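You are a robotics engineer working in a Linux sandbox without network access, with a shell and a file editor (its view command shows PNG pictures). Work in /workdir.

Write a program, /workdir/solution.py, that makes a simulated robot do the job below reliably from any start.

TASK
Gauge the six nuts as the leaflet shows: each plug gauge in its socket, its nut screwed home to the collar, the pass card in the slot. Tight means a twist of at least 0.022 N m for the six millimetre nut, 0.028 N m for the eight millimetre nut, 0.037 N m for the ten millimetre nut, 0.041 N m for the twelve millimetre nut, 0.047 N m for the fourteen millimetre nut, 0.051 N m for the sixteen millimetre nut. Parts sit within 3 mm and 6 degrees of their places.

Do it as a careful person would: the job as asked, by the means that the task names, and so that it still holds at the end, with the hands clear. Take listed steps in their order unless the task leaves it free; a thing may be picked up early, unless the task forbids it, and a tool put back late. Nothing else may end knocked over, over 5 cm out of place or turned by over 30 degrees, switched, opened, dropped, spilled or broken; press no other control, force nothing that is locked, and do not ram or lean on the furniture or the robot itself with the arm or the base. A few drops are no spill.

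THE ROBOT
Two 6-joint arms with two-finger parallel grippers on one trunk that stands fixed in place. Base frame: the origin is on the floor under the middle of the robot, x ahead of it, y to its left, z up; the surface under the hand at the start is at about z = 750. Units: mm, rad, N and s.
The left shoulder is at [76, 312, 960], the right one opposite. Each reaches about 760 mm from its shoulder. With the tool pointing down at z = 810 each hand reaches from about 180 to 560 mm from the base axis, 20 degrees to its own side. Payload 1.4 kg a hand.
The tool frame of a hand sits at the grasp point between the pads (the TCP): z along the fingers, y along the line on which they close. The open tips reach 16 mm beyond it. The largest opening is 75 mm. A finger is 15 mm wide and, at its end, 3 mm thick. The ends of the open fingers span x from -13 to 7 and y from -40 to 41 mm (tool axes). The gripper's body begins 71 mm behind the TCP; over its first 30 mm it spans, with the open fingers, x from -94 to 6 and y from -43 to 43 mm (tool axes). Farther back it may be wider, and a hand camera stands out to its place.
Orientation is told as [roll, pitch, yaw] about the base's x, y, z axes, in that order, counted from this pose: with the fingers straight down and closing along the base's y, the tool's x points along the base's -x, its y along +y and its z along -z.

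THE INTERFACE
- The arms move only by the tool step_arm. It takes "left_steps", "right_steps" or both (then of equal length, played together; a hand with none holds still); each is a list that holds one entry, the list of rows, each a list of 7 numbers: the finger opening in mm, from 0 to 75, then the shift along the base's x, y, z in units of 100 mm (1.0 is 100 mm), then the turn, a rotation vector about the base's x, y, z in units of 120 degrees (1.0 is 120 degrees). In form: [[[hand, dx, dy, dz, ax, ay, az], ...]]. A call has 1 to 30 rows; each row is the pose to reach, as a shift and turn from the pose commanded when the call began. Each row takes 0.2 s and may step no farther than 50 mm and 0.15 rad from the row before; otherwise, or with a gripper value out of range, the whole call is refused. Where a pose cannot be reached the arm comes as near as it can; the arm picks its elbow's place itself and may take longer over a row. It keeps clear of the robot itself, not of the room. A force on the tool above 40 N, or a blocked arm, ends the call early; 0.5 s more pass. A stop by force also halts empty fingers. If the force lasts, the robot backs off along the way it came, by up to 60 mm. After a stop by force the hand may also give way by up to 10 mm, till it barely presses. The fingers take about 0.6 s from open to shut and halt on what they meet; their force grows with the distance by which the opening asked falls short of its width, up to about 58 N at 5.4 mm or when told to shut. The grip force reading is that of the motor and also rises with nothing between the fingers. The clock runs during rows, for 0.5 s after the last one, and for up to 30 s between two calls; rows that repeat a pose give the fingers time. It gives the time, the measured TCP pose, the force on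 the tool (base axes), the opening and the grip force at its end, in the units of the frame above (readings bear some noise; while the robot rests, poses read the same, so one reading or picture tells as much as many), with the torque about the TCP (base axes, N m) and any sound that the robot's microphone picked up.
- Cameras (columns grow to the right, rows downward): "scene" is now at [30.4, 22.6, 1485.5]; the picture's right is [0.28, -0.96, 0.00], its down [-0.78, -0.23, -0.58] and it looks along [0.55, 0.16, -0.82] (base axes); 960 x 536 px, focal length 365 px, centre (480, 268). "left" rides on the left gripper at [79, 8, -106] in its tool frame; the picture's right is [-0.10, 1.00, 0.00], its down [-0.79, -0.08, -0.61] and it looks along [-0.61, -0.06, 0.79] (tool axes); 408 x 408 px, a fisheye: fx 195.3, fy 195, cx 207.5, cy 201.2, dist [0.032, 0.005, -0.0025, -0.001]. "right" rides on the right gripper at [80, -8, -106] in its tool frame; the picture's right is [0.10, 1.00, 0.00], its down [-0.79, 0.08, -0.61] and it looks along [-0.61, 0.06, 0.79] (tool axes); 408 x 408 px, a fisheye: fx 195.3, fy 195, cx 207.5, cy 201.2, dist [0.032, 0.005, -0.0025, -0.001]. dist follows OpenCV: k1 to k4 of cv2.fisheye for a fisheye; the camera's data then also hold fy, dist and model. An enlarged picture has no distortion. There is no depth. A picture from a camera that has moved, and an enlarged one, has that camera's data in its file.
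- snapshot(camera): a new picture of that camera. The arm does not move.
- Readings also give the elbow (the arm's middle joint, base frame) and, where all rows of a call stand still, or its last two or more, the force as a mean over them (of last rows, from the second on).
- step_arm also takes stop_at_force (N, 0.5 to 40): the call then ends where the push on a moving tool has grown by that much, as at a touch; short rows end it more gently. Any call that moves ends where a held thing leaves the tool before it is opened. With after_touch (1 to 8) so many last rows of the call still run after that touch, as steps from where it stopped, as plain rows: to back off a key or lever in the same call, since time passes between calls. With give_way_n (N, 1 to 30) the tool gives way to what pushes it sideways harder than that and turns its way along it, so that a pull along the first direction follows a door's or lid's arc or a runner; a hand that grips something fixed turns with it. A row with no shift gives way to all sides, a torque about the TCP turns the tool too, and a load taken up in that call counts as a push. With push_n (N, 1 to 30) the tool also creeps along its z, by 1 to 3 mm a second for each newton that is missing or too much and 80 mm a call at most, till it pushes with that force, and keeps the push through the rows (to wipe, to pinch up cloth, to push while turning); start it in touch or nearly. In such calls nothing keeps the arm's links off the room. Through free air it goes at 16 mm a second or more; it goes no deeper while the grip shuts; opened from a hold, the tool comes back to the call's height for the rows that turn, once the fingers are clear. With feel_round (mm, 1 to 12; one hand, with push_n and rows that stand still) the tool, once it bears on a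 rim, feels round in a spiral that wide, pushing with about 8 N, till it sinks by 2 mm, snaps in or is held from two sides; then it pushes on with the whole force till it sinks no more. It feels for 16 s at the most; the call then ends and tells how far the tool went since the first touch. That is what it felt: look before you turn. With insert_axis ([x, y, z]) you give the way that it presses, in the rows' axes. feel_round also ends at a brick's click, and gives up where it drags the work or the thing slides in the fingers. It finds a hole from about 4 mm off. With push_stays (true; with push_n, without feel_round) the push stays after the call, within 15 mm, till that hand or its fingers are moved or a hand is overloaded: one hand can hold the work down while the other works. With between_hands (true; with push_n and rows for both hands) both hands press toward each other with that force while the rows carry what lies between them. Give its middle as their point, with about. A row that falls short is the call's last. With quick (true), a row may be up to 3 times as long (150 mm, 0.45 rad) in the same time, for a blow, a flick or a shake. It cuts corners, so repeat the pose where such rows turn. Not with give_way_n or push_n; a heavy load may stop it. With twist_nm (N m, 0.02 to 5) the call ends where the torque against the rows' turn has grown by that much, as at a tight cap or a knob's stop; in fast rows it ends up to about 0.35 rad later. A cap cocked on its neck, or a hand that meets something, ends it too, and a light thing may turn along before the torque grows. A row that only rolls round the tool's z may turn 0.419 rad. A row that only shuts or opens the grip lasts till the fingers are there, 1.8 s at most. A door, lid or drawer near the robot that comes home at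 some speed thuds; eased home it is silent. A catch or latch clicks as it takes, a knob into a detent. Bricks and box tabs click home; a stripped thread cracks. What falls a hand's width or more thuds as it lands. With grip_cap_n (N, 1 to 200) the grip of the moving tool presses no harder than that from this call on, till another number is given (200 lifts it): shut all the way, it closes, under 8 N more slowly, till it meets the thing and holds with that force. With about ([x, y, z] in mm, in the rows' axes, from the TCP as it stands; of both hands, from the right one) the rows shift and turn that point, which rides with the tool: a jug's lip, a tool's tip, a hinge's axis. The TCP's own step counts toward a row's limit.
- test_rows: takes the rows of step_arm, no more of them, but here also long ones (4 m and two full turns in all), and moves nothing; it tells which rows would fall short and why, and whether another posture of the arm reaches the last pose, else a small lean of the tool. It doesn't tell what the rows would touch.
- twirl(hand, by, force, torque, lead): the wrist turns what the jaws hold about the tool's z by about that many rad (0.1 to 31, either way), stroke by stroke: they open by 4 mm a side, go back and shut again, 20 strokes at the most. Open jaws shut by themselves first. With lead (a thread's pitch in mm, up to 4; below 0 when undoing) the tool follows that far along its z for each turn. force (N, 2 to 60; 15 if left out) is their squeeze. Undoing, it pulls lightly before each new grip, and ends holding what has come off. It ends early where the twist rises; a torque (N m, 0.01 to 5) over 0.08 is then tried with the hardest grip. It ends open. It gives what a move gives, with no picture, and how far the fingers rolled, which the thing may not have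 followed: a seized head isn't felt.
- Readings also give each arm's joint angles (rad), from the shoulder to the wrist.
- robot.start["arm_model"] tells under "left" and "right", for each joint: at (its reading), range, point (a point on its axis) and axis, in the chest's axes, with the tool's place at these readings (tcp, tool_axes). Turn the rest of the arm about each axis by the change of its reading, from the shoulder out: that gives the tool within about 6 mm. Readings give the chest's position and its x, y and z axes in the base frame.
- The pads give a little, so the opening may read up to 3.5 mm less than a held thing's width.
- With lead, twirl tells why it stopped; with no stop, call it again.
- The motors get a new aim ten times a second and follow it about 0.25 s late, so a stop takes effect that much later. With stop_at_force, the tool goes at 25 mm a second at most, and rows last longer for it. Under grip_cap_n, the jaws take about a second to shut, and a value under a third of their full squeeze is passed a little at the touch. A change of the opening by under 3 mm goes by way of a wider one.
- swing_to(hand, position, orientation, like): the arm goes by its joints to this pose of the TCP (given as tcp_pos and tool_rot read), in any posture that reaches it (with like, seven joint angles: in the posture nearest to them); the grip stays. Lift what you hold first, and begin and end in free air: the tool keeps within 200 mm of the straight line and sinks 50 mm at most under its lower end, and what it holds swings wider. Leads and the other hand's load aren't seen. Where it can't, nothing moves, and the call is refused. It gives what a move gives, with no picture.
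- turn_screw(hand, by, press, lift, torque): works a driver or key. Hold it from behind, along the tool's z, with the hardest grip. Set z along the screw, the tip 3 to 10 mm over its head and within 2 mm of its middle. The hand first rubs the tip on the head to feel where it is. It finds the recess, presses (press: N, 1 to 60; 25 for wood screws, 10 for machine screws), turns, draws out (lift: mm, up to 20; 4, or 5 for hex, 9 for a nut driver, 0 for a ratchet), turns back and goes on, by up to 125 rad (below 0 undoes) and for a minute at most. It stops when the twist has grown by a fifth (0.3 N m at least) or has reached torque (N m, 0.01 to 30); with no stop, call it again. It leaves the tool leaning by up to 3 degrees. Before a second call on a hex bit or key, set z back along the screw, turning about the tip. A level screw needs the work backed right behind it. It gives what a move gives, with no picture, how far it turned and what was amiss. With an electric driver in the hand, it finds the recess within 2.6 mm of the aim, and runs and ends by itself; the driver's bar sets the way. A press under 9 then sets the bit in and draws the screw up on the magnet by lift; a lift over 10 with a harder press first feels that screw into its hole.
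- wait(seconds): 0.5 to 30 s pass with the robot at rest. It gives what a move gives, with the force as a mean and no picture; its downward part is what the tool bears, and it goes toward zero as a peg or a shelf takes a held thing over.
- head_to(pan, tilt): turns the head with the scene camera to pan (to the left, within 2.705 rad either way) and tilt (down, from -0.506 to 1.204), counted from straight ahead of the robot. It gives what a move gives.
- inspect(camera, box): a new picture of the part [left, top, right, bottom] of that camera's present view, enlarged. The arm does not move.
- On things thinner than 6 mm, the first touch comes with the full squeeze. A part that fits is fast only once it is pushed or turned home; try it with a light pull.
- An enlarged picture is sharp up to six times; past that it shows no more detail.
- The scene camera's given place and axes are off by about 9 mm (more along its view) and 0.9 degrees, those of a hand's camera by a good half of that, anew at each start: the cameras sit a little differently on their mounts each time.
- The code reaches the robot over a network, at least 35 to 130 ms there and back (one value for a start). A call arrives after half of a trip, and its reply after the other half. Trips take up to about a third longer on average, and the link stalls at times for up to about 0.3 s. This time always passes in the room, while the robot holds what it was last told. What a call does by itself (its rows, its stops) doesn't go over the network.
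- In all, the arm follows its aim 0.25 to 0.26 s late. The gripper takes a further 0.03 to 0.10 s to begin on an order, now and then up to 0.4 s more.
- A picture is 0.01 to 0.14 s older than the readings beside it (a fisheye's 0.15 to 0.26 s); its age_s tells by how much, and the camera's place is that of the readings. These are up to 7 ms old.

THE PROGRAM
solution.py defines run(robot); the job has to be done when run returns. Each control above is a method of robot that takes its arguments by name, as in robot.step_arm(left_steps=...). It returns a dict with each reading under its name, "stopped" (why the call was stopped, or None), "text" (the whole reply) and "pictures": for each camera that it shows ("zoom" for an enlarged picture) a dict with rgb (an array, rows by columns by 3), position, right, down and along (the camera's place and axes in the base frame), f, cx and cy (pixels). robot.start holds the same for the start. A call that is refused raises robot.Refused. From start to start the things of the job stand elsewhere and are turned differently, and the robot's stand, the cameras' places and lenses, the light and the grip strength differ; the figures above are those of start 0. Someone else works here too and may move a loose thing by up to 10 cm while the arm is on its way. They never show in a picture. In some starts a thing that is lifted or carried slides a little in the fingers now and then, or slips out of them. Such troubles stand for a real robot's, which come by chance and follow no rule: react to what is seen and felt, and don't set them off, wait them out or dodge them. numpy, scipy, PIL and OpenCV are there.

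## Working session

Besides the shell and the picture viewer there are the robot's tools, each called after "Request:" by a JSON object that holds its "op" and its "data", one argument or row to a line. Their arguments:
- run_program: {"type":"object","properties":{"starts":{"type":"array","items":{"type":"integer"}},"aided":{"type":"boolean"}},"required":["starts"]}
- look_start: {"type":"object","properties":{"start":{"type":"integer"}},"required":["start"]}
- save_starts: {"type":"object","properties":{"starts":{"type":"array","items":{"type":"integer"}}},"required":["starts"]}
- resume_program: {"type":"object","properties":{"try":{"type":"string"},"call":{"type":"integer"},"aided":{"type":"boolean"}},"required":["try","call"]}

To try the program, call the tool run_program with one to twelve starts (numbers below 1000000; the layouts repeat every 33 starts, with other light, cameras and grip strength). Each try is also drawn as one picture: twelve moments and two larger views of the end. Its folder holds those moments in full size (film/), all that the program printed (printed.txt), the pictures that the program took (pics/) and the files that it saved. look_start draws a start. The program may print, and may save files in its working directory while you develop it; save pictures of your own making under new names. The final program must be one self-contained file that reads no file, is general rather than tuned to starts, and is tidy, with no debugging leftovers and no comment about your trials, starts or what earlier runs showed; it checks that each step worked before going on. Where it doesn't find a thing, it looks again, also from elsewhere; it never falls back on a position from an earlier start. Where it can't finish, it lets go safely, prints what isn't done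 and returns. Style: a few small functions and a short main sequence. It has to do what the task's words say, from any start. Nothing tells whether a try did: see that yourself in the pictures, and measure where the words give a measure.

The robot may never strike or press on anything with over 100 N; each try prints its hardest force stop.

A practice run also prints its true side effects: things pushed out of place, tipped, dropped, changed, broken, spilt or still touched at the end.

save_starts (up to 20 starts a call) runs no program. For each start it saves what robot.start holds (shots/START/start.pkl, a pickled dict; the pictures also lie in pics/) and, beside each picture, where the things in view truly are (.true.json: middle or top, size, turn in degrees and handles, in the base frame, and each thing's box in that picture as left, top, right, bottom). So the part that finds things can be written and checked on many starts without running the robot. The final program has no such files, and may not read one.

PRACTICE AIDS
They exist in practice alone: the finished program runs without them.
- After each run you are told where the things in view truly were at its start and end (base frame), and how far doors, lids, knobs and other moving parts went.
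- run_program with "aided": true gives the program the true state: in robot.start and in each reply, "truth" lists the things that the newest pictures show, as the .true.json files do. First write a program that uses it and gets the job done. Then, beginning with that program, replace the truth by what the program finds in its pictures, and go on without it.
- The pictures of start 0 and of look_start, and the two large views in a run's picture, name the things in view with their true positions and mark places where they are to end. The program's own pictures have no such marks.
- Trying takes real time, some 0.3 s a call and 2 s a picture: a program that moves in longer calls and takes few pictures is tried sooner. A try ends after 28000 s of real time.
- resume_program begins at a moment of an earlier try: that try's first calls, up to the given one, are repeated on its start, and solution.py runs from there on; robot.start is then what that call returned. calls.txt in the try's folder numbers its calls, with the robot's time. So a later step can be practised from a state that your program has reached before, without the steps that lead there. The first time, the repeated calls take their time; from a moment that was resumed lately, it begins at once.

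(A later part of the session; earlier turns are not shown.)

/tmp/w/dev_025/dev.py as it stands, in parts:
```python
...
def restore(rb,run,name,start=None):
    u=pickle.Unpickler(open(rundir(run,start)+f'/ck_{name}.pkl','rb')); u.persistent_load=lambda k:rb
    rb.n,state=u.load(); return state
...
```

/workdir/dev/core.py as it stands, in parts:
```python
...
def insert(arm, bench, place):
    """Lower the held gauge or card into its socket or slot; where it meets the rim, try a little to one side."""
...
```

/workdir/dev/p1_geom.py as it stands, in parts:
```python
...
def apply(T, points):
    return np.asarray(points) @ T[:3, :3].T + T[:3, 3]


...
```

Request:
{"op": "run_program", "data": {
  "starts": [23,24,25,26,27,28,29,30,31,32,47,50]
}}

```text
start 23: the program ran to its end; ended at 2623 s after 1630 calls; force stops 0; side effects: none; picture: runs/027_start23/film.png
truly, at the start (base frame, mm): white plug gauge middle [544.0, 67.0, 793.0], turned -94.0 degrees; yellow plug gauge middle [434.0, 75.0, 794.0], turned -94.0 degrees; red plug gauge middle [489.0, 71.0, 795.0], turned -94.0 degrees; green plug gauge middle [548.0, 123.0, 795.0], turned -94.0 degrees; blue plug gauge middle [438.0, 130.0, 796.0], turned -94.0 degrees; purple plug gauge middle [493.0, 127.0, 796.0], turned -94.0 degrees; green pass card middle [384.0, 106.0, 787.0], turned -94.0 degrees; six millimetre nut middle [439.0, -296.0, 762.0], turned 3.0 degrees; eight millimetre nut middle [409.0, -321.0, 765.0], turned -179.0 degrees; ten millimetre nut middle [545.0, -271.0, 768.0], turned -48.0 degrees; twelve millimetre nut middle [432.0, -255.0, 771.0], turned -105.0 degrees; fourteen millimetre nut middle [472.0, -319.0, 774.0], turned -105.0 degrees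; sixteen millimetre nut middle [530.0, -323.0, 777.0], turned -33.0 degrees; small open cardboard box middle [503.0, -643.0, 867.0], turned 90.0 degrees; first off tray middle [479.0, -294.0, 758.0], turned -105.0 degrees; wooden gauge holder middle [466.0, 100.0, 763.0], turned -94.0 degrees
truly, at the end (base frame, mm): white plug gauge middle [466.0, -10.0, 795.0], turned -91.0 degrees; yellow plug gauge middle [466.0, -65.0, 795.0], turned -91.0 degrees; red plug gauge middle [466.0, -120.0, 796.0], turned -90.0 degrees; green plug gauge middle [526.0, -10.0, 796.0], turned -91.0 degrees; blue plug gauge middle [526.0, -65.0, 797.0], turned -90.0 degrees; purple plug gauge middle [526.0, -120.0, 797.0], turned -151.0 degrees; green pass card middle [496.0, -172.0, 788.0], turned -91.0 degrees; six millimetre nut middle [466.0, -10.0, 834.0], turned 59.0 degrees; eight millimetre nut middle [466.0, -65.0, 837.0], turned -122.0 degrees; ten millimetre nut middle [466.0, -120.0, 840.0], turned -61.0 degrees; twelve millimetre nut middle [526.0, -10.0, 843.0], turned -10.0 degrees; fourteen millimetre nut middle [526.0, -65.0, 846.0], turned 30.0 degrees; sixteen millimetre nut middle [526.0, -120.0, 849.0], turned 133.0 degrees; small open cardboard box middle [503.0, -643.0, 867.0], turned 90.0 degrees; first off tray middle [479.0, -294.0, 758.0], turned -105.0 degrees
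1158 Mishap: the M8 nut is not where it was
1630 All six nuts are gauged.
calls 1630 real 3802

start 24: the program ran to its end; ended at 2570 s after 1593 calls; force stops 0; side effects: none; picture: runs/027_start24/film.png
truly, at the start (base frame, mm): white plug gauge middle [485.0, 237.0, 793.0], turned -95.0 degrees; yellow plug gauge middle [375.0, 247.0, 794.0], turned -95.0 degrees; red plug gauge middle [430.0, 242.0, 795.0], turned -95.0 degrees; green plug gauge middle [490.0, 293.0, 795.0], turned -95.0 degrees; blue plug gauge middle [380.0, 303.0, 796.0], turned -95.0 degrees; purple plug gauge middle [435.0, 298.0, 796.0], turned -95.0 degrees; green pass card middle [326.0, 280.0, 787.0], turned -95.0 degrees; six millimetre nut middle [297.0, -151.0, 762.0], turned -95.0 degrees; eight millimetre nut middle [305.0, -117.0, 765.0], turned 171.0 degrees; ten millimetre nut middle [409.0, -151.0, 768.0], turned 86.0 degrees; twelve millimetre nut middle [353.0, -121.0, 771.0], turned 59.0 degrees; fourteen millimetre nut middle [350.0, -193.0, 774.0], turned -118.0 degrees; sixteen millimetre nut middle [399.0, -219.0, 777.0], turned -118.0 degrees; wooden gauge holder middle [408.0, 272.0, 763.0], turned -95.0 degrees; first off tray middle [363.0, -170.0, 758.0], turned -118.0 degrees; leaflet middle [614.0, -66.0, 883.0], turned -91.0 degrees
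truly, at the end (base frame, mm): white plug gauge middle [416.0, 140.0, 795.0], turned -91.0 degrees; yellow plug gauge middle [416.0, 85.0, 795.0], turned -88.0 degrees; red plug gauge middle [416.0, 30.0, 796.0], turned -91.0 degrees; green plug gauge middle [476.0, 140.0, 796.0], turned -151.0 degrees; blue plug gauge middle [476.0, 85.0, 797.0], turned -150.0 degrees; purple plug gauge middle [476.0, 31.0, 797.0], turned -150.0 degrees; green pass card middle [446.0, -22.0, 788.0], turned -90.0 degrees; six millimetre nut middle [416.0, 140.0, 834.0], turned -59.0 degrees; eight millimetre nut middle [416.0, 85.0, 837.0], turned -117.0 degrees; ten millimetre nut middle [416.0, 30.0, 840.0], turned 164.0 degrees; twelve millimetre nut middle [476.0, 140.0, 843.0], turned -115.0 degrees; fourteen millimetre nut middle [476.0, 85.0, 846.0], turned 29.0 degrees; sixteen millimetre nut middle [476.0, 31.0, 849.0], turned 30.0 degrees; small open cardboard box middle [453.0, -493.0, 867.0], turned 90.0 degrees; wooden gauge holder middle [407.0, 272.0, 763.0], turned -95.0 degrees; first off tray middle [363.0, -170.0, 758.0], turned -118.0 degrees
1138 Mishap: the M8 nut is not where it was
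1593 All six nuts are gauged.
calls 1593 real 3676

start 25: the program ran to its end; ended at 2569 s after 1609 calls; force stops 0; side effects: none; picture: runs/027_start25/film.png
truly, at the start (base frame, mm): white plug gauge middle [453.0, 237.0, 793.0], turned -52.0 degrees; yellow plug gauge middle [366.0, 170.0, 794.0], turned -52.0 degrees; red plug gauge middle [410.0, 203.0, 795.0], turned -52.0 degrees; green plug gauge middle [419.0, 281.0, 795.0], turned -52.0 degrees; blue plug gauge middle [332.0, 214.0, 796.0], turned -52.0 degrees; purple plug gauge middle [376.0, 247.0, 796.0], turned -52.0 degrees; green pass card middle [308.0, 160.0, 787.0], turned -52.0 degrees; six millimetre nut middle [337.0, -202.0, 762.0], turned -35.0 degrees; eight millimetre nut middle [374.0, -190.0, 765.0], turned -11.0 degrees; ten millimetre nut middle [416.0, -221.0, 768.0], turned -107.0 degrees; twelve millimetre nut middle [290.0, -216.0, 771.0], turned -19.0 degrees; fourteen millimetre nut middle [323.0, -253.0, 774.0], turned 64.0 degrees; sixteen millimetre nut middle [376.0, -264.0, 777.0], turned -94.0 degrees; wooden gauge holder middle [373.0, 210.0, 763.0], turned -52.0 degrees; first off tray middle [355.0, -230.0, 758.0], turned -107.0 degrees; leaflet middle [652.0, -83.0, 883.0], turned -80.0 degrees
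truly, at the end (base frame, mm): white plug gauge middle [416.0, 90.0, 795.0], turned -90.0 degrees; yellow plug gauge middle [416.0, 35.0, 795.0], turned -90.0 degrees; red plug gauge middle [416.0, -20.0, 796.0], turned -90.0 degrees; green plug gauge middle [476.0, 90.0, 796.0], turned -89.0 degrees; blue plug gauge middle [476.0, 35.0, 797.0], turned -91.0 degrees; purple plug gauge middle [476.0, -20.0, 797.0], turned -90.0 degrees; green pass card middle [446.0, -72.0, 788.0], turned -90.0 degrees; six millimetre nut middle [416.0, 90.0, 834.0], turned 15.0 degrees; eight millimetre nut middle [416.0, 35.0, 837.0], turned -15.0 degrees; ten millimetre nut middle [416.0, -20.0, 840.0], turned -44.0 degrees; twelve millimetre nut middle [476.0, 90.0, 843.0], turned 111.0 degrees; fourteen millimetre nut middle [476.0, 35.0, 846.0], turned -136.0 degrees; sixteen millimetre nut middle [476.0, -20.0, 849.0], turned 29.0 degrees; small open cardboard box middle [453.0, -543.0, 867.0], turned 90.0 degrees; wooden gauge holder middle [373.0, 210.0, 763.0], turned -52.0 degrees; first off tray middle [355.0, -230.0, 758.0], turned -107.0 degrees
1609 All six nuts are gauged.
calls 1609 real 3833

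start 26: the program ran to its end; ended at 2672 s after 1626 calls; force stops 0; side effects: none; picture: runs/027_start26/film.png
truly, at the start (base frame, mm): white plug gauge middle [405.0, 139.0, 793.0], turned -104.0 degrees; yellow plug gauge middle [298.0, 167.0, 794.0], turned -104.0 degrees; red plug gauge middle [352.0, 153.0, 795.0], turned -104.0 degrees; green plug gauge middle [419.0, 193.0, 795.0], turned -104.0 degrees; blue plug gauge middle [313.0, 221.0, 796.0], turned -104.0 degrees; purple plug gauge middle [366.0, 207.0, 796.0], turned -104.0 degrees; green pass card middle [255.0, 207.0, 787.0], turned -104.0 degrees; six millimetre nut middle [320.0, -245.0, 762.0], turned -124.0 degrees; eight millimetre nut middle [394.0, -232.0, 765.0], turned -124.0 degrees; ten millimetre nut middle [440.0, -263.0, 768.0], turned -124.0 degrees; twelve millimetre nut middle [348.0, -213.0, 771.0], turned 10.0 degrees; fourteen millimetre nut middle [365.0, -276.0, 774.0], turned -124.0 degrees; sixteen millimetre nut middle [411.0, -306.0, 777.0], turned -124.0 degrees; wooden gauge holder middle [335.0, 186.0, 763.0], turned -104.0 degrees; first off tray middle [380.0, -254.0, 758.0], turned -124.0 degrees; leaflet middle [660.0, -10.0, 883.0], turned -95.0 degrees
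truly, at the end (base frame, mm): white plug gauge middle [416.0, 40.0, 795.0], turned -88.0 degrees; yellow plug gauge middle [416.0, -15.0, 795.0], turned -150.0 degrees; red plug gauge middle [416.0, -70.0, 796.0], turned -150.0 degrees; green plug gauge middle [476.0, 40.0, 796.0], turned -90.0 degrees; blue plug gauge middle [476.0, -15.0, 797.0], turned -90.0 degrees; purple plug gauge middle [476.0, -70.0, 797.0], turned -151.0 degrees; green pass card middle [446.0, -122.0, 788.0], turned -90.0 degrees; six millimetre nut middle [416.0, 40.0, 834.0], turned -43.0 degrees; eight millimetre nut middle [416.0, -15.0, 837.0], turned -45.0 degrees; ten millimetre nut middle [416.0, -70.0, 840.0], turned -59.0 degrees; twelve millimetre nut middle [476.0, 40.0, 843.0], turned 126.0 degrees; fourteen millimetre nut middle [476.0, -15.0, 846.0], turned 31.0 degrees; sixteen millimetre nut middle [476.0, -70.0, 849.0], turned 30.0 degrees; small open cardboard box middle [453.0, -593.0, 867.0], turned 90.0 degrees; first off tray middle [380.0, -254.0, 758.0], turned -124.0 degrees; wooden gauge holder middle [334.0, 186.0, 763.0], turned -104.0 degrees
1626 All six nuts are gauged.
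calls 1626 real 3763

start 27: the program ran to its end; ended at 2503 s after 1582 calls; force stops 0; side effects: none; picture: runs/027_start27/film.png
truly, at the start (base frame, mm): white plug gauge middle [476.0, 80.0, 793.0], turned -104.0 degrees; yellow plug gauge middle [369.0, 107.0, 794.0], turned -104.0 degrees; red plug gauge middle [422.0, 94.0, 795.0], turned -104.0 degrees; green plug gauge middle [489.0, 134.0, 795.0], turned -104.0 degrees; blue plug gauge middle [383.0, 162.0, 796.0], turned -104.0 degrees; purple plug gauge middle [436.0, 148.0, 796.0], turned -104.0 degrees; green pass card middle [326.0, 147.0, 787.0], turned -104.0 degrees; six millimetre nut middle [343.0, -358.0, 762.0], turned -55.0 degrees; eight millimetre nut middle [358.0, -316.0, 765.0], turned 127.0 degrees; ten millimetre nut middle [401.0, -319.0, 768.0], turned 55.0 degrees; twelve millimetre nut middle [305.0, -352.0, 771.0], turned 150.0 degrees; fourteen millimetre nut middle [379.0, -386.0, 774.0], turned -87.0 degrees; sixteen millimetre nut middle [434.0, -383.0, 777.0], turned -87.0 degrees; first off tray middle [378.0, -360.0, 758.0], turned -87.0 degrees; wooden gauge holder middle [405.0, 127.0, 763.0], turned -104.0 degrees; leaflet middle [695.0, 25.0, 883.0], turned -94.0 degrees
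truly, at the end (base frame, mm): white plug gauge middle [466.0, -10.0, 795.0], turned -91.0 degrees; yellow plug gauge middle [466.0, -65.0, 795.0], turned -91.0 degrees; red plug gauge middle [466.0, -120.0, 796.0], turned -150.0 degrees; green plug gauge middle [526.0, -10.0, 796.0], turned -91.0 degrees; blue plug gauge middle [526.0, -65.0, 797.0], turned -148.0 degrees; purple plug gauge middle [526.0, -120.0, 797.0], turned -150.0 degrees; green pass card middle [496.0, -172.0, 788.0], turned -90.0 degrees; six millimetre nut middle [466.0, -10.0, 834.0], turned 0.0 degrees; eight millimetre nut middle [466.0, -65.0, 837.0], turned -122.0 degrees; ten millimetre nut middle [466.0, -120.0, 840.0], turned 179.0 degrees; twelve millimetre nut middle [526.0, -10.0, 843.0], turned -131.0 degrees; fourteen millimetre nut middle [526.0, -65.0, 846.0], turned 92.0 degrees; sixteen millimetre nut middle [526.0, -120.0, 849.0], turned 75.0 degrees; first off tray middle [378.0, -360.0, 758.0], turned -87.0 degrees; small open cardboard box middle [503.0, -643.0, 867.0], turned 90.0 degrees
1582 All six nuts are gauged.
calls 1582 real 3455

start 28: the program ran to its end; ended at 2568 s after 1612 calls; force stops 0; side effects: none; picture: runs/027_start28/film.png
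truly, at the start (base frame, mm): white plug gauge middle [541.0, 173.0, 793.0], turned -97.0 degrees; yellow plug gauge middle [432.0, 187.0, 794.0], turned -97.0 degrees; red plug gauge middle [487.0, 180.0, 795.0], turned -97.0 degrees; green plug gauge middle [548.0, 228.0, 795.0], turned -97.0 degrees; blue plug gauge middle [439.0, 243.0, 796.0], turned -97.0 degrees; purple plug gauge middle [494.0, 236.0, 796.0], turned -97.0 degrees; green pass card middle [384.0, 221.0, 787.0], turned -97.0 degrees; six millimetre nut middle [329.0, -276.0, 762.0], turned 42.0 degrees; eight millimetre nut middle [407.0, -287.0, 765.0], turned -91.0 degrees; ten millimetre nut middle [462.0, -288.0, 768.0], turned -91.0 degrees; twelve millimetre nut middle [368.0, -279.0, 771.0], turned 80.0 degrees; fourteen millimetre nut middle [406.0, -339.0, 774.0], turned -91.0 degrees; sixteen millimetre nut middle [461.0, -340.0, 777.0], turned -91.0 degrees; first off tray middle [406.0, -313.0, 758.0], turned -91.0 degrees; wooden gauge holder middle [465.0, 211.0, 763.0], turned -97.0 degrees
truly, at the end (base frame, mm): white plug gauge middle [466.0, 40.0, 795.0], turned -91.0 degrees; yellow plug gauge middle [466.0, -15.0, 795.0], turned -90.0 degrees; red plug gauge middle [466.0, -70.0, 796.0], turned -91.0 degrees; green plug gauge middle [526.0, 40.0, 796.0], turned -92.0 degrees; blue plug gauge middle [526.0, -14.0, 797.0], turned -89.0 degrees; purple plug gauge middle [526.0, -70.0, 797.0], turned -90.0 degrees; green pass card middle [496.0, -122.0, 788.0], turned -90.0 degrees; six millimetre nut middle [466.0, 40.0, 834.0], turned 136.0 degrees; eight millimetre nut middle [466.0, -15.0, 837.0], turned -60.0 degrees; ten millimetre nut middle [466.0, -70.0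, 840.0], turned -62.0 degrees; twelve millimetre nut middle [526.0, 40.0, 843.0], turned 169.0 degrees; fourteen millimetre nut middle [526.0, -14.0, 846.0], turned 90.0 degrees; sixteen millimetre nut middle [526.0, -70.0, 849.0], turned 90.0 degrees; small open cardboard box middle [503.0, -593.0, 867.0], turned 90.0 degrees; first off tray middle [407.0, -313.0, 758.0], turned -91.0 degrees
926 Mishap: the M6 nut is not where it was
1612 All six nuts are gauged.
calls 1612 real 3691

start 29: the program ran to its end; ended at 2745 s after 1664 calls; force stops 0; side effects: none; picture: runs/027_start29/film.png
truly, at the start (base frame, mm): white plug gauge middle [571.0, 243.0, 793.0], turned -92.0 degrees; yellow plug gauge middle [461.0, 247.0, 794.0], turned -92.0 degrees; red plug gauge middle [516.0, 245.0, 795.0], turned -92.0 degrees; green plug gauge middle [573.0, 299.0, 795.0], turned -92.0 degrees; blue plug gauge middle [463.0, 303.0, 796.0], turned -92.0 degrees; purple plug gauge middle [518.0, 301.0, 796.0], turned -92.0 degrees; green pass card middle [410.0, 276.0, 787.0], turned -92.0 degrees; six millimetre nut middle [374.0, -219.0, 762.0], turned -108.0 degrees; eight millimetre nut middle [442.0, -187.0, 765.0], turned -108.0 degrees; ten millimetre nut middle [501.0, -198.0, 768.0], turned 20.0 degrees; twelve millimetre nut middle [390.0, -170.0, 771.0], turned -108.0 degrees; fourteen millimetre nut middle [426.0, -236.0, 774.0], turned -108.0 degrees; sixteen millimetre nut middle [478.0, -253.0, 777.0], turned -108.0 degrees; first off tray middle [434.0, -211.0, 758.0], turned -108.0 degrees; leaflet middle [688.0, -40.0, 883.0], turned -87.0 degrees; wooden gauge holder middle [492.0, 274.0, 763.0], turned -92.0 degrees
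truly, at the end (base frame, mm): white plug gauge middle [466.0, 90.0, 795.0], turned -91.0 degrees; yellow plug gauge middle [466.0, 35.0, 795.0], turned -90.0 degrees; red plug gauge middle [466.0, -19.0, 796.0], turned -90.0 degrees; green plug gauge middle [526.0, 90.0, 796.0], turned -152.0 degrees; blue plug gauge middle [526.0, 35.0, 797.0], turned -150.0 degrees; purple plug gauge middle [526.0, -19.0, 797.0], turned -150.0 degrees; green pass card middle [496.0, -72.0, 788.0], turned -91.0 degrees; six millimetre nut middle [466.0, 90.0, 834.0], turned -47.0 degrees; eight millimetre nut middle [466.0, 35.0, 837.0], turned -45.0 degrees; ten millimetre nut middle [466.0, -19.0, 840.0], turned 59.0 degrees; twelve millimetre nut middle [526.0, 90.0, 843.0], turned -11.0 degrees; fourteen millimetre nut middle [526.0, 35.0, 846.0], turned 29.0 degrees; sixteen millimetre nut middle [526.0, -19.0, 849.0], turned 31.0 degrees; small open cardboard box middle [503.0, -543.0, 867.0], turned 90.0 degrees; wooden gauge holder middle [491.0, 273.0, 763.0], turned -92.0 degrees; first off tray middle [434.0, -211.0, 758.0], turned -108.0 degrees
1160 Mishap: the M8 nut is not where it was
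1664 All six nuts are gauged.
calls 1664 real 4033

start 30: the program ran to its end; ended at 2630 s after 1615 calls; force stops 0; side effects: none; picture: runs/027_start30/film.png
truly, at the start (base frame, mm): white plug gauge middle [629.0, 210.0, 793.0], turned -77.0 degrees; yellow plug gauge middle [522.0, 184.0, 794.0], turned -77.0 degrees; red plug gauge middle [575.0, 197.0, 795.0], turned -77.0 degrees; green plug gauge middle [616.0, 264.0, 795.0], turned -77.0 degrees; blue plug gauge middle [509.0, 239.0, 796.0], turned -77.0 degrees; purple plug gauge middle [562.0, 251.0, 796.0], turned -77.0 degrees; green pass card middle [465.0, 199.0, 787.0], turned -77.0 degrees; six millimetre nut middle [453.0, -312.0, 762.0], turned -105.0 degrees; eight millimetre nut middle [498.0, -256.0, 765.0], turned -60.0 degrees; ten millimetre nut middle [545.0, -229.0, 768.0], turned -60.0 degrees; twelve millimetre nut middle [468.0, -295.0, 771.0], turned 38.0 degrees; fourteen millimetre nut middle [538.0, -306.0, 774.0], turned 29.0 degrees; sixteen millimetre nut middle [572.0, -274.0, 777.0], turned -60.0 degrees; small open cardboard box middle [553.0, -593.0, 867.0], turned 90.0 degrees; first off tray middle [511.0, -279.0, 758.0], turned -60.0 degrees; wooden gauge holder middle [544.0, 218.0, 763.0], turned -77.0 degrees
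truly, at the end (base frame, mm): white plug gauge middle [516.0, 40.0, 795.0], turned -92.0 degrees; yellow plug gauge middle [516.0, -15.0, 795.0], turned -90.0 degrees; red plug gauge middle [516.0, -70.0, 796.0], turned -91.0 degrees; green plug gauge middle [576.0, 40.0, 796.0], turned -92.0 degrees; blue plug gauge middle [576.0, -15.0, 797.0], turned -91.0 degrees; purple plug gauge middle [576.0, -70.0, 797.0], turned -31.0 degrees; green pass card middle [546.0, -122.0, 788.0], turned -90.0 degrees; six millimetre nut middle [516.0, 40.0, 834.0], turned -64.0 degrees; eight millimetre nut middle [516.0, -15.0, 837.0], turned 2.0 degrees; ten millimetre nut middle [516.0, -70.0, 840.0], turned -1.0 degrees; twelve millimetre nut middle [576.0, 40.0, 843.0], turned 109.0 degrees; fourteen millimetre nut middle [576.0, -15.0, 846.0], turned -152.0 degrees; sixteen millimetre nut middle [576.0, -70.0, 849.0], turned 89.0 degrees; small open cardboard box middle [553.0, -593.0, 867.0], turned 90.0 degrees; first off tray middle [511.0, -279.0, 758.0], turned -60.0 degrees
1128 Mishap: the M8 nut is not where it was
1615 All six nuts are gauged.
calls 1615 real 3827

start 31: the program ran to its end; ended at 2544 s after 1562 calls; force stops 0; side effects: none; picture: runs/027_start31/film.png
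truly, at the start (base frame, mm): white plug gauge middle [522.0, 184.0, 793.0], turned -65.0 degrees; yellow plug gauge middle [423.0, 138.0, 794.0], turned -65.0 degrees; red plug gauge middle [473.0, 161.0, 795.0], turned -65.0 degrees; green plug gauge middle [499.0, 235.0, 795.0], turned -65.0 degrees; blue plug gauge middle [399.0, 188.0, 796.0], turned -65.0 degrees; purple plug gauge middle [449.0, 212.0, 796.0], turned -65.0 degrees; green pass card middle [364.0, 141.0, 787.0], turned -65.0 degrees; six millimetre nut middle [543.0, -256.0, 762.0], turned 77.0 degrees; eight millimetre nut middle [512.0, -241.0, 765.0], turned 65.0 degrees; ten millimetre nut middle [578.0, -271.0, 768.0], turned -100.0 degrees; twelve millimetre nut middle [473.0, -266.0, 771.0], turned 101.0 degrees; fourteen millimetre nut middle [473.0, -319.0, 774.0], turned -28.0 degrees; sixteen millimetre nut middle [555.0, -306.0, 777.0], turned -12.0 degrees; small open cardboard box middle [553.0, -593.0, 867.0], turned 90.0 degrees; first off tray middle [519.0, -286.0, 758.0], turned -100.0 degrees; wooden gauge holder middle [438.0, 176.0, 763.0], turned -65.0 degrees
truly, at the end (base frame, mm): white plug gauge middle [516.0, 41.0, 795.0], turned -90.0 degrees; yellow plug gauge middle [516.0, -15.0, 795.0], turned -92.0 degrees; red plug gauge middle [516.0, -70.0, 796.0], turned -91.0 degrees; green plug gauge middle [576.0, 40.0, 796.0], turned -91.0 degrees; blue plug gauge middle [576.0, -15.0, 797.0], turned -90.0 degrees; purple plug gauge middle [576.0, -70.0, 797.0], turned -31.0 degrees; green pass card middle [546.0, -122.0, 788.0], turned -91.0 degrees; six millimetre nut middle [516.0, 41.0, 834.0], turned 120.0 degrees; eight millimetre nut middle [516.0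, -15.0, 837.0], turned 57.0 degrees; ten millimetre nut middle [516.0, -70.0, 840.0], turned -61.0 degrees; twelve millimetre nut middle [576.0, 40.0, 843.0], turned -130.0 degrees; fourteen millimetre nut middle [576.0, -15.0, 846.0], turned -150.0 degrees; sixteen millimetre nut middle [576.0, -70.0, 849.0], turned 149.0 degrees; small open cardboard box middle [553.0, -593.0, 867.0], turned 90.0 degrees
1562 All six nuts are gauged.
calls 1562 real 3660

start 32: the program ran to its end; ended at 2617 s after 1627 calls; force stops 0; side effects: none; picture: runs/027_start32/film.png
truly, at the start (base frame, mm): white plug gauge middle [488.0, 233.0, 793.0], turned -80.0 degrees; yellow plug gauge middle [380.0, 213.0, 794.0], turned -80.0 degrees; red plug gauge middle [434.0, 223.0, 795.0], turned -80.0 degrees; green plug gauge middle [478.0, 288.0, 795.0], turned -80.0 degrees; blue plug gauge middle [370.0, 268.0, 796.0], turned -80.0 degrees; purple plug gauge middle [424.0, 278.0, 796.0], turned -80.0 degrees; green pass card middle [323.0, 231.0, 787.0], turned -80.0 degrees; six millimetre nut middle [416.0, -252.0, 762.0], turned -53.0 degrees; eight millimetre nut middle [406.0, -182.0, 765.0], turned 57.0 degrees; ten millimetre nut middle [443.0, -145.0, 768.0], turned 140.0 degrees; twelve millimetre nut middle [385.0, -210.0, 771.0], turned -53.0 degrees; fourteen millimetre nut middle [460.0, -219.0, 774.0], turned -53.0 degrees; sixteen millimetre nut middle [504.0, -186.0, 777.0], turned -53.0 degrees; first off tray middle [445.0, -198.0, 758.0], turned -53.0 degrees; wooden gauge holder middle [404.0, 246.0, 763.0], turned -80.0 degrees
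truly, at the end (base frame, mm): white plug gauge middle [466.0, 140.0, 795.0], turned -90.0 degrees; yellow plug gauge middle [466.0, 85.0, 795.0], turned -91.0 degrees; red plug gauge middle [466.0, 30.0, 796.0], turned -91.0 degrees; green plug gauge middle [526.0, 140.0, 796.0], turned -90.0 degrees; blue plug gauge middle [526.0, 85.0, 797.0], turned -91.0 degrees; purple plug gauge middle [526.0, 30.0, 797.0], turned -90.0 degrees; green pass card middle [496.0, -22.0, 788.0], turned -90.0 degrees; six millimetre nut middle [466.0, 140.0, 834.0], turned 16.0 degrees; eight millimetre nut middle [466.0, 85.0, 837.0], turned 73.0 degrees; ten millimetre nut middle [466.0, 30.0, 840.0], turned 180.0 degrees; twelve millimetre nut middle [526.0, 140.0, 843.0], turned 66.0 degrees; fourteen millimetre nut middle [526.0, 85.0, 846.0], turned 105.0 degrees; sixteen millimetre nut middle [526.0, 30.0, 849.0], turned 90.0 degrees; small open cardboard box middle [503.0, -493.0, 867.0], turned 90.0 degrees; wooden gauge holder middle [404.0, 246.0, 763.0], turned -79.0 degrees
1131 Mishap: the M8 nut is not where it was
1627 All six nuts are gauged.
calls 1627 real 3759

start 47: the program ran to its end; ended at 2488 s after 1600 calls; force stops 0; side effects: none; picture: runs/027_start47/film.png
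truly, at the start (base frame, mm): white plug gauge middle [524.0, 203.0, 793.0], turned -74.0 degrees; yellow plug gauge middle [418.0, 172.0, 794.0], turned -74.0 degrees; red plug gauge middle [471.0, 188.0, 795.0], turned -74.0 degrees; green plug gauge middle [508.0, 257.0, 795.0], turned -74.0 degrees; blue plug gauge middle [402.0, 226.0, 796.0], turned -74.0 degrees; purple plug gauge middle [455.0, 242.0, 796.0], turned -74.0 degrees; green pass card middle [360.0, 185.0, 787.0], turned -74.0 degrees; eight millimetre nut middle [543.0, -345.0, 765.0], turned 58.0 degrees; ten millimetre nut middle [525.0, -295.0, 768.0], turned -159.0 degrees; twelve millimetre nut middle [444.0, -262.0, 771.0], turned -122.0 degrees; fourteen millimetre nut middle [463.0, -335.0, 774.0], turned -122.0 degrees; sixteen millimetre nut middle [480.0, -283.0, 777.0], turned 109.0 degrees; first off tray middle [477.0, -313.0, 758.0], turned -122.0 degrees; wooden gauge holder middle [439.0, 208.0, 763.0], turned -74.0 degrees
truly, at the end (base frame, mm): white plug gauge middle [516.0, 40.0, 795.0], turned -91.0 degrees; yellow plug gauge middle [516.0, -15.0, 795.0], turned -92.0 degrees; red plug gauge middle [516.0, -70.0, 796.0], turned -91.0 degrees; green plug gauge middle [576.0, 40.0, 796.0], turned -92.0 degrees; blue plug gauge middle [576.0, -15.0, 797.0], turned -91.0 degrees; purple plug gauge middle [576.0, -70.0, 797.0], turned -31.0 degrees; green pass card middle [546.0, -122.0, 788.0], turned -90.0 degrees; six millimetre nut middle [516.0, 40.0, 834.0], turned 59.0 degrees; eight millimetre nut middle [516.0, -15.0, 837.0], turned 117.0 degrees; ten millimetre nut middle [516.0, -70.0, 840.0], turned -3.0 degrees; twelve millimetre nut middle [576.0, 40.0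, 843.0], turned -11.0 degrees; fourteen millimetre nut middle [576.0, -15.0, 846.0], turned 29.0 degrees; sixteen millimetre nut middle [576.0, -70.0, 849.0], turned -91.0 degrees; small open cardboard box middle [553.0, -593.0, 867.0], turned 90.0 degrees; first off tray middle [477.0, -313.0, 758.0], turned -122.0 degrees; wooden gauge holder middle [439.0, 207.0, 763.0], turned -73.0 degrees
925 Mishap: there is no room to move the M6 nut
1600 All six nuts are gauged.
calls 1600 real 3625

start 50: the program ran to its end; ended at 2615 s after 1607 calls; force stops 0; side effects: none; picture: runs/027_start50/film.png
truly, at the start (base frame, mm): white plug gauge middle [573.0, 79.0, 793.0], turned -123.0 degrees; yellow plug gauge middle [481.0, 139.0, 794.0], turned -123.0 degrees; red plug gauge middle [527.0, 109.0, 795.0], turned -123.0 degrees; green plug gauge middle [604.0, 125.0, 795.0], turned -123.0 degrees; blue plug gauge middle [512.0, 186.0, 796.0], turned -123.0 degrees; purple plug gauge middle [558.0, 156.0, 796.0], turned -123.0 degrees; green pass card middle [453.0, 191.0, 787.0], turned -123.0 degrees; eight millimetre nut middle [484.0, -348.0, 765.0], turned -33.0 degrees; ten millimetre nut middle [533.0, -290.0, 768.0], turned -57.0 degrees; twelve millimetre nut middle [441.0, -350.0, 771.0], turned -57.0 degrees; fourteen millimetre nut middle [509.0, -385.0, 774.0], turned -168.0 degrees; sixteen millimetre nut middle [572.0, -328.0, 777.0], turned -95.0 degrees; small open cardboard box middle [553.0, -643.0, 867.0], turned 90.0 degrees; first off tray middle [501.0, -342.0, 758.0], turned -57.0 degrees; wooden gauge holder middle [522.0, 146.0, 763.0], turned -123.0 degrees
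truly, at the end (base frame, mm): white plug gauge middle [516.0, -10.0, 795.0], turned -150.0 degrees; yellow plug gauge middle [516.0, -65.0, 795.0], turned -150.0 degrees; red plug gauge middle [516.0, -120.0, 796.0], turned -150.0 degrees; green plug gauge middle [576.0, -10.0, 796.0], turned -92.0 degrees; blue plug gauge middle [576.0, -65.0, 797.0], turned -150.0 degrees; purple plug gauge middle [576.0, -120.0, 797.0], turned 149.0 degrees; green pass card middle [546.0, -171.0, 788.0], turned -90.0 degrees; six millimetre nut middle [516.0, -10.0, 834.0], turned 58.0 degrees; eight millimetre nut middle [516.0, -65.0, 837.0], turned 59.0 degrees; ten millimetre nut middle [516.0, -120.0, 840.0], turned -14.0 degrees; twelve millimetre nut middle [576.0, -10.0, 843.0], turned 49.0 degrees; fourteen millimetre nut middle [576.0, -65.0, 846.0], turned 32.0 degrees; sixteen millimetre nut middle [576.0, -120.0, 849.0], turned 14.0 degrees; first off tray middle [501.0, -342.0, 758.0], turned -57.0 degrees; small open cardboard box middle [553.0, -643.0, 867.0], turned 90.0 degrees
1607 All six nuts are gauged.
calls 1607 real 3720
```

```bash
cd /workdir; n=$(grep -n "no room" runs/027_start47/dbg.txt | head -1 | cut -d: -f1); sed -n "$((n-4)),$((n+36))p" runs/027_start47/dbg.txt | cut -c1-200; cat runs/027_start47/ck.txt; for s in 23 24 25 26 27 28 29 30 31 32 47 50; do echo $s $(grep PLAN runs/027_start$s/dbg.txt | awk '{printf "%s%s:%s%s(%s) ", $3, substr($4,1,1), substr($5,1,1), $7, $11}'); done
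```

```text
922     refit M16 gauge q0.91 [-0.2 0.1 -0.0 -0.0 -0.0 1.2] at [568.4 -75.8 796.9] 
922     refit M16 nut q0.84 [0.1 -0.1 0.1 0.0 0.0 1.7] at [568.3 -75.7 849.2] 
922   THREAD_LEFT 0.32
925   rise 25 [-0.2 0.3 0.6 0.2 -0.0 0.1] gap 38.9
925 Mishap: there is no room to move the M6 nut
925 WITHDRAW []
927   grip (48.9,) gap 49.0 [0.2 -0.6 0.1 -0.1 -0.1 -0.1]
928   rise 8 [0.2 0.2 -0.7 -0.0 0.0 0.0] gap 49.0
934    review fixture [530.4 -46.1 766.0] 
934    review holder [429.5 200.9 763.0] 
934    review tray [471.0 -320.3 758.0] 
934    review pass card [351.1 177.5 787.0] 
934    review M6 gauge [507.6 33.9 794.2] 
934    review M8 gauge [508.3 -21.4 795.0] 
934    review M10 gauge [508.7 -76.4 795.6] 
934    review M12 gauge [567.9 34.2 796.2] 
934    review M14 gauge [567.9 -20.8 797.0] 
934    review M16 gauge [568.4 -75.8 796.9] 
934    review M6 nut [485.7 -357.6 762.0] 
934    review M8 nut [537.6 -351.7 765.0] 
934    review M10 nut [518.9 -301.5 768.0] 
934    review M12 nut [567.7 34.2 843.0] 
934    review M14 nut [567.6 -20.7 846.1] 
934    review M16 nut [568.3 -75.7 849.2] 
935 PLAN M6 nut right lean 36 h 21 calls 1 t 1391.5
939   sight r tray [0.3 -0.4 -1.1 0.1 -0.2 0.1] q1.00 n235
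939     refit M6 nut q0.83 [-0.1 -0.0 0.0 0.0 0.0 0.9] at [485.7 -357.6 762.0] 
941   settle 2 [0.7 0.4 0.4 -0.2 -0.1 0.1] trim [0.8 8.5 -1.5 -7.4 4.7 5.4]
944   sight r tray [-0.1 -0.5 0.7 -0.0 0.0 0.1] q0.99 n194
944     refit M6 nut q0.85 [0.0 0.0 0.0 0.0 0.0 0.9] at [485.7 -357.6 762.0] 
947   settle 2 [0.7 0.0 0.2 -0.1 -0.2 0.1] trim [2.4 9.6 -2.8 -8.1 -0.7 -2.4]
948   grip (0, 25) gap 9.2 [-0.0 0.1 -0.0 0.0 -0.0 -0.1]
952   rise 35 [-0.4 -0.6 -0.9 0.0 0.2 -0.2] gap 9.2
956     refit M6 nut q0.99 [0.2 -0.2 0.6 0.0 -0.2 0.0] at [506.6 35.2 909.7] 
956   sight r fixture [-1.2 -0.4 0.3 -0.0 0.2 0.0] q0.91 n175
958   settle 2 [-1.5 -0.0 0.7 -0.3 -0.2 0.2] trim [1.6 2.8 0.7 -1.0 3.9 4.1]
961     refit M6 nut q0.90 [0.2 -0.0 0.1 0.0 -0.2 -0.0] at [505.4 34.7 853.5] 
961   sight r fixture [-0.3 0.7 0.2 -0.1 0.0 -0.0] q0.89 n257
961     refit M6 gauge q0.82 [0.1 0.0 0.1 -0.5 0.3 -0.4] at [508.1 34.1 794.3] 
968   settle 7 [-0.2 1.0 0.0 0.3 -0.1 0.1] trim [1.8 -2.5 -7.7 4.8 2.5 2.6]
976   lower 8 [0.0 0.7 2.5 0.0 0.1 0.1] lag [0.3 -0.0 -9.0]
fixtu 13; M16ga 25; M14ga 79; M12ga 129; M10ga 182; M8gau 232; M6gau 293; M12nu 342; M14nu 535; M16nu 736; M6nut 925; M8nut 1134; M10nu 1342; passc 1538; 23 M16g:r48(1) M14g:l36(3) M12g:l32(1) M10g:r32(3) M8g:r24(1) M6g:l24(3) M12n:r32(3) M12n:r32(1) M14n:r24(1) M14n:r24(1) M16n:r24(1) M16n:r24(1) M6n:r20(1) M6n:l24(3) M8n:r24(3) M8n:r20(1) M8n:r24(1) M10n:r20(1) M10n:r24(1) passc:r28(1)
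24 M16g:l24(1) M14g:l24(1) M12g:l24(1) M10g:l24(1) M8g:l24(1) M6g:l24(1) M12n:l24(1) M12n:l24(1) M14n:l28(1) M14n:l24(1) M16n:r28(3) M16n:l24(3) M6n:l20(1) M6n:l24(1) M8n:r20(38) M8n:l24(1) M8n:r24(2) M10n:l32(3) M10n:r24(3) passc:r48(1)
25 M16g:l24(1) M14g:l24(1) M12g:l24(1) M10g:l24(1) M8g:r28(3) M6g:l24(3) M12n:l48(20) M12n:l24(1) M14n:r28(2) M14n:l24(3) M16n:r24(3) M16n:r24(1) M6n:r24(1) M6n:l24(3) M8n:r20(2) M8n:r24(1) M10n:r24(1) M10n:l24(3) passc:r28(3)
26 M16g:r32(1) M14g:l24(3) M12g:l24(1) M10g:r24(3) M8g:r24(1) M6g:l24(3) M12n:r24(3) M12n:l24(3) M14n:r24(3) M14n:l24(3) M16n:r24(3) M16n:r24(1) M6n:r20(1) M6n:l24(3) M8n:r20(3) M8n:l24(3) M10n:r24(3) M10n:l24(2) passc:r24(3)
27 M16g:r36(1) M14g:r28(1) M12g:l28(3) M10g:r24(3) M8g:l28(3) M6g:l24(1) M12n:r28(8) M12n:r32(1) M14n:r24(1) M14n:r24(1) M16n:r24(1) M16n:r24(1) M6n:r20(1) M6n:l24(3) M8n:r40(3) M8n:r24(1) M10n:r28(1) M10n:r24(1) passc:r28(1)
28 M16g:l36(1) M14g:l28(1) M12g:l24(1) M10g:l28(1) M8g:l24(1) M6g:l24(1) M12n:r40(3) M12n:l28(3) M14n:r28(3) M14n:r32(1) M16n:r28(1) M16n:r24(1) M6n:r36(1) M6n:r24(1) M6n:l24(3) M8n:r20(3) M8n:l24(3) M10n:r24(3) M10n:r24(1) passc:r40(1)
29 M16g:l28(1) M14g:l24(1) M12g:l24(1) M10g:l24(1) M8g:l24(1) M6g:l24(1) M12n:l28(1) M12n:l24(1) M14n:r40(3) M14n:l28(3) M16n:r28(3) M16n:r32(1) M6n:r32(1) M6n:l24(3) M8n:r24(3) M8n:r24(1) M8n:l24(3) M10n:r24(3) M10n:l24(3) passc:r56(3)
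30 M16g:l44(1) M14g:l40(1) M12g:l32(1) M10g:l36(1) M8g:l28(1) M6g:l32(1) M12n:r48(3) M12n:l40(3) M14n:r48(3) M14n:r44(1) M16n:r36(1) M16n:r36(1) M6n:r36(1) M6n:l28(3) M8n:r28(3) M8n:r28(1) M8n:r28(1) M10n:r24(1) M10n:r24(1)
31 M16g:l48(1) M14g:l40(1) M12g:l36(1) M10g:r40(3) M8g:r32(1) M6g:l24(3) M12n:r48(3) M12n:l40(3) M14n:r40(3) M14n:r40(1) M16n:r36(1) M16n:r36(1) M6n:r36(1) M6n:l28(3) M8n:r28(3) M8n:r28(1) M10n:r24(1) M10n:r24(1) passc:r32(1)
32 M16g:l24(1) M14g:l24(1) M12g:l24(1) M10g:l24(1) M8g:l24(1) M6g:l24(1) M12n:r52(3) M12n:l24(3) M14n:r48(3) M14n:l24(3) M16n:r36(3) M16n:r36(1) M6n:r52(1) M6n:l24(3) M8n:l36(1) M8n:r32(1) M8n:l24(3) M10n:l36(1) M10n:r24(3) passc:r40(1)
47 M16g:l40(1) M14g:l36(1) M12g:l28(1) M10g:l32(1) M8g:l24(1) M6g:l24(1) M12n:r48(3) M12n:l36(3) M14n:r40(3) M14n:l40(3) M16n:r40(3) M16n:r40(1) M6n:r36(1) M6n:l24(3) M8n:r28(3) M8n:l28(3) M10n:r24(3) M10n:r24(1) passc:r40(1)
50 M16g:l52(1) M14g:l44(1) M12g:l36(1) M10g:r48(3) M8g:l32(3) M6g:l28(1) M12n:r48(3) M12n:l44(3) M14n:r44(3) M14n:r44(1) M16n:r40(1) M16n:r40(1) M6n:r32(1) M6n:l32(3) M8n:r28(3) M8n:r28(1) M10n:r24(1) M10n:r24(1) passc:r48(1)
```

View /workdir/runs/027_start50/film.png

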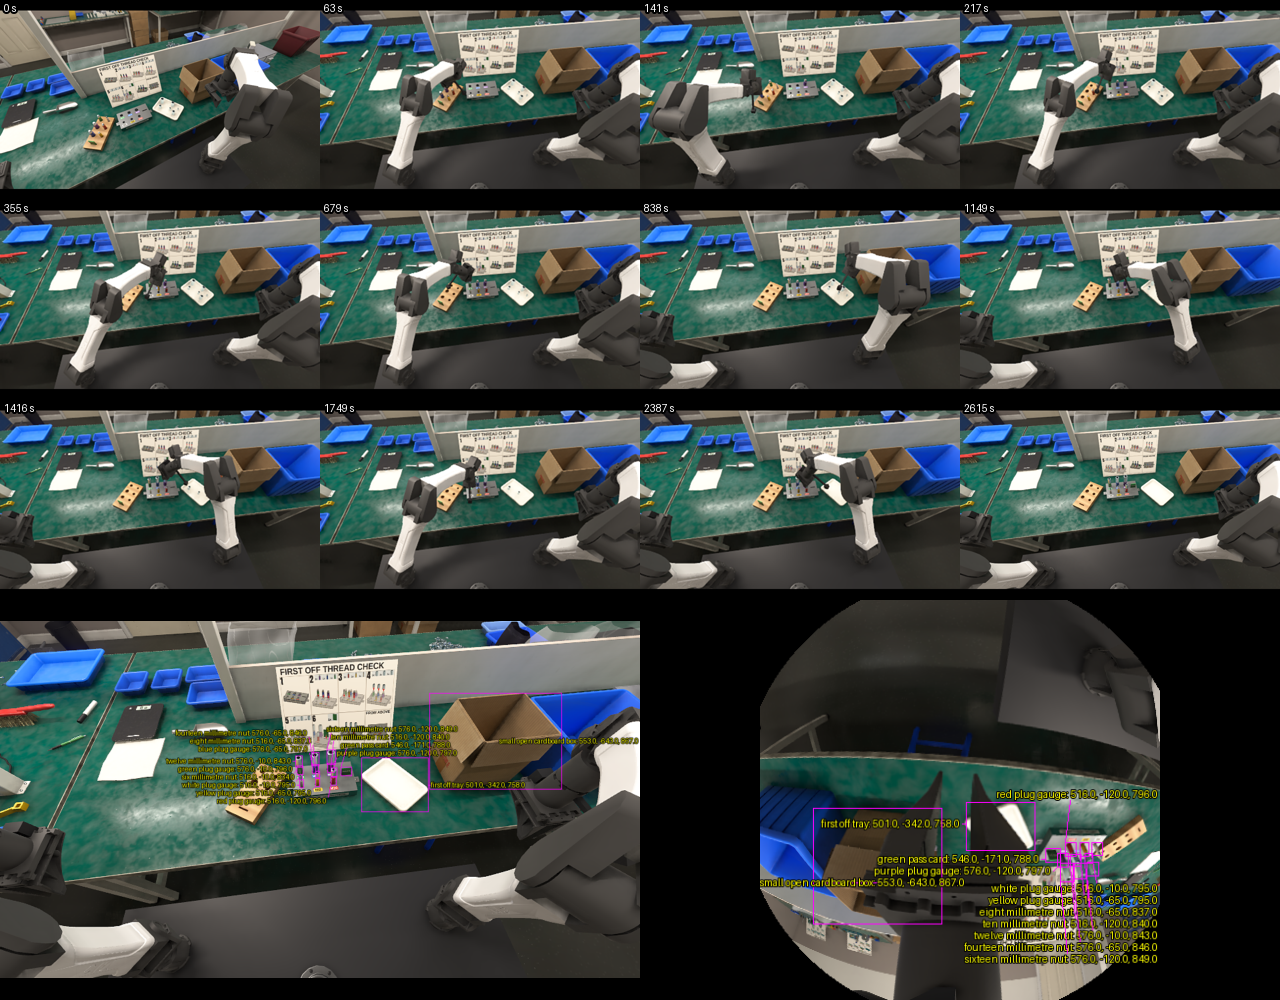

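```bash
cd /workdir; cat > /tmp/w/mv.py <<'E'
import sys; sys.path.insert(0,'/workdir/dev')
from dev import *
import re
class RB: pass
for run in (20,25,27):
  for d in sorted(glob.glob(f'/workdir/runs/{run:03d}_start*')):
    st=int(d.split('start')[1])
    if st==54: continue
    t=open(d+'/dbg.txt').read(); m=re.findall(r'(\d+) Mishap: (.*)',t)
    if not m or (run,st) in((25,47),(25,50)): continue
    b,A=restore(RB(),run,'M16ga',st); print(run,st,[(a,x[:40]) for a,x in m])
    R={}
    for s,x,y,z in re.findall(r'review M(\d+) nut \[(\S+) (\S+) (\S+)\]',t): R.setdefault(int(s),np.array([float(x),float(y),float(z)]))
    for s,p in R.items():
        q=b.nuts[s].pose
        if p[2]<800 and (q is None or norm(p[:2]-q[:2,3])>3):
            print('    M%d'%s,None if q is None else apply(inv(b.tray.pose),q[:3,3]).round(),'->',apply(inv(b.tray.pose),p)[:2].round(),'nearest',min([round(norm(p[:2]-o[:2])) for k,o in R.items() if k!=s]))
E
python3 /tmp/w/mv.py
```

```text
20 138 [('875', 'the M6 nut is not where it was')]
    M6 [-45.  47.   3.] -> [-17. -16.] nearest 46
20 139 [('863', 'the M6 nut is not where it was')]
    M6 [-18.  78.   3.] -> [-9.  1.] nearest 37
20 170 [('97', 'the M14 gauge has slipped out')]
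27 23 [('1158', 'the M8 nut is not where it was')]
    M8 [-44.  61.   3.] -> [ 8. -1.] nearest 65
27 24 [('1138', 'the M8 nut is not where it was')]
    M8 [20. 76.  3.] -> [-29.  28.] nearest 91
27 28 [('926', 'the M6 nut is not where it was')]
    M6 [36. 78.  3.] -> [-19.  39.] nearest 59
27 29 [('1160', 'the M8 nut is not where it was')]
    M8 [26.  0.  3.] -> [-26.  42.] nearest 118
27 30 [('1128', 'the M8 nut is not where it was')]
    M8 [26.  0.  3.] -> [-17.  31.] nearest 96
27 32 [('1131', 'the M8 nut is not where it was')]
    M8 [36. 21.  3.] -> [  4. -21.] nearest 41
27 47 [('925', 'there is no room to move the M6 nut')]
    M6 [160.  43.  -0.] -> [-24. -32.] nearest 52
```

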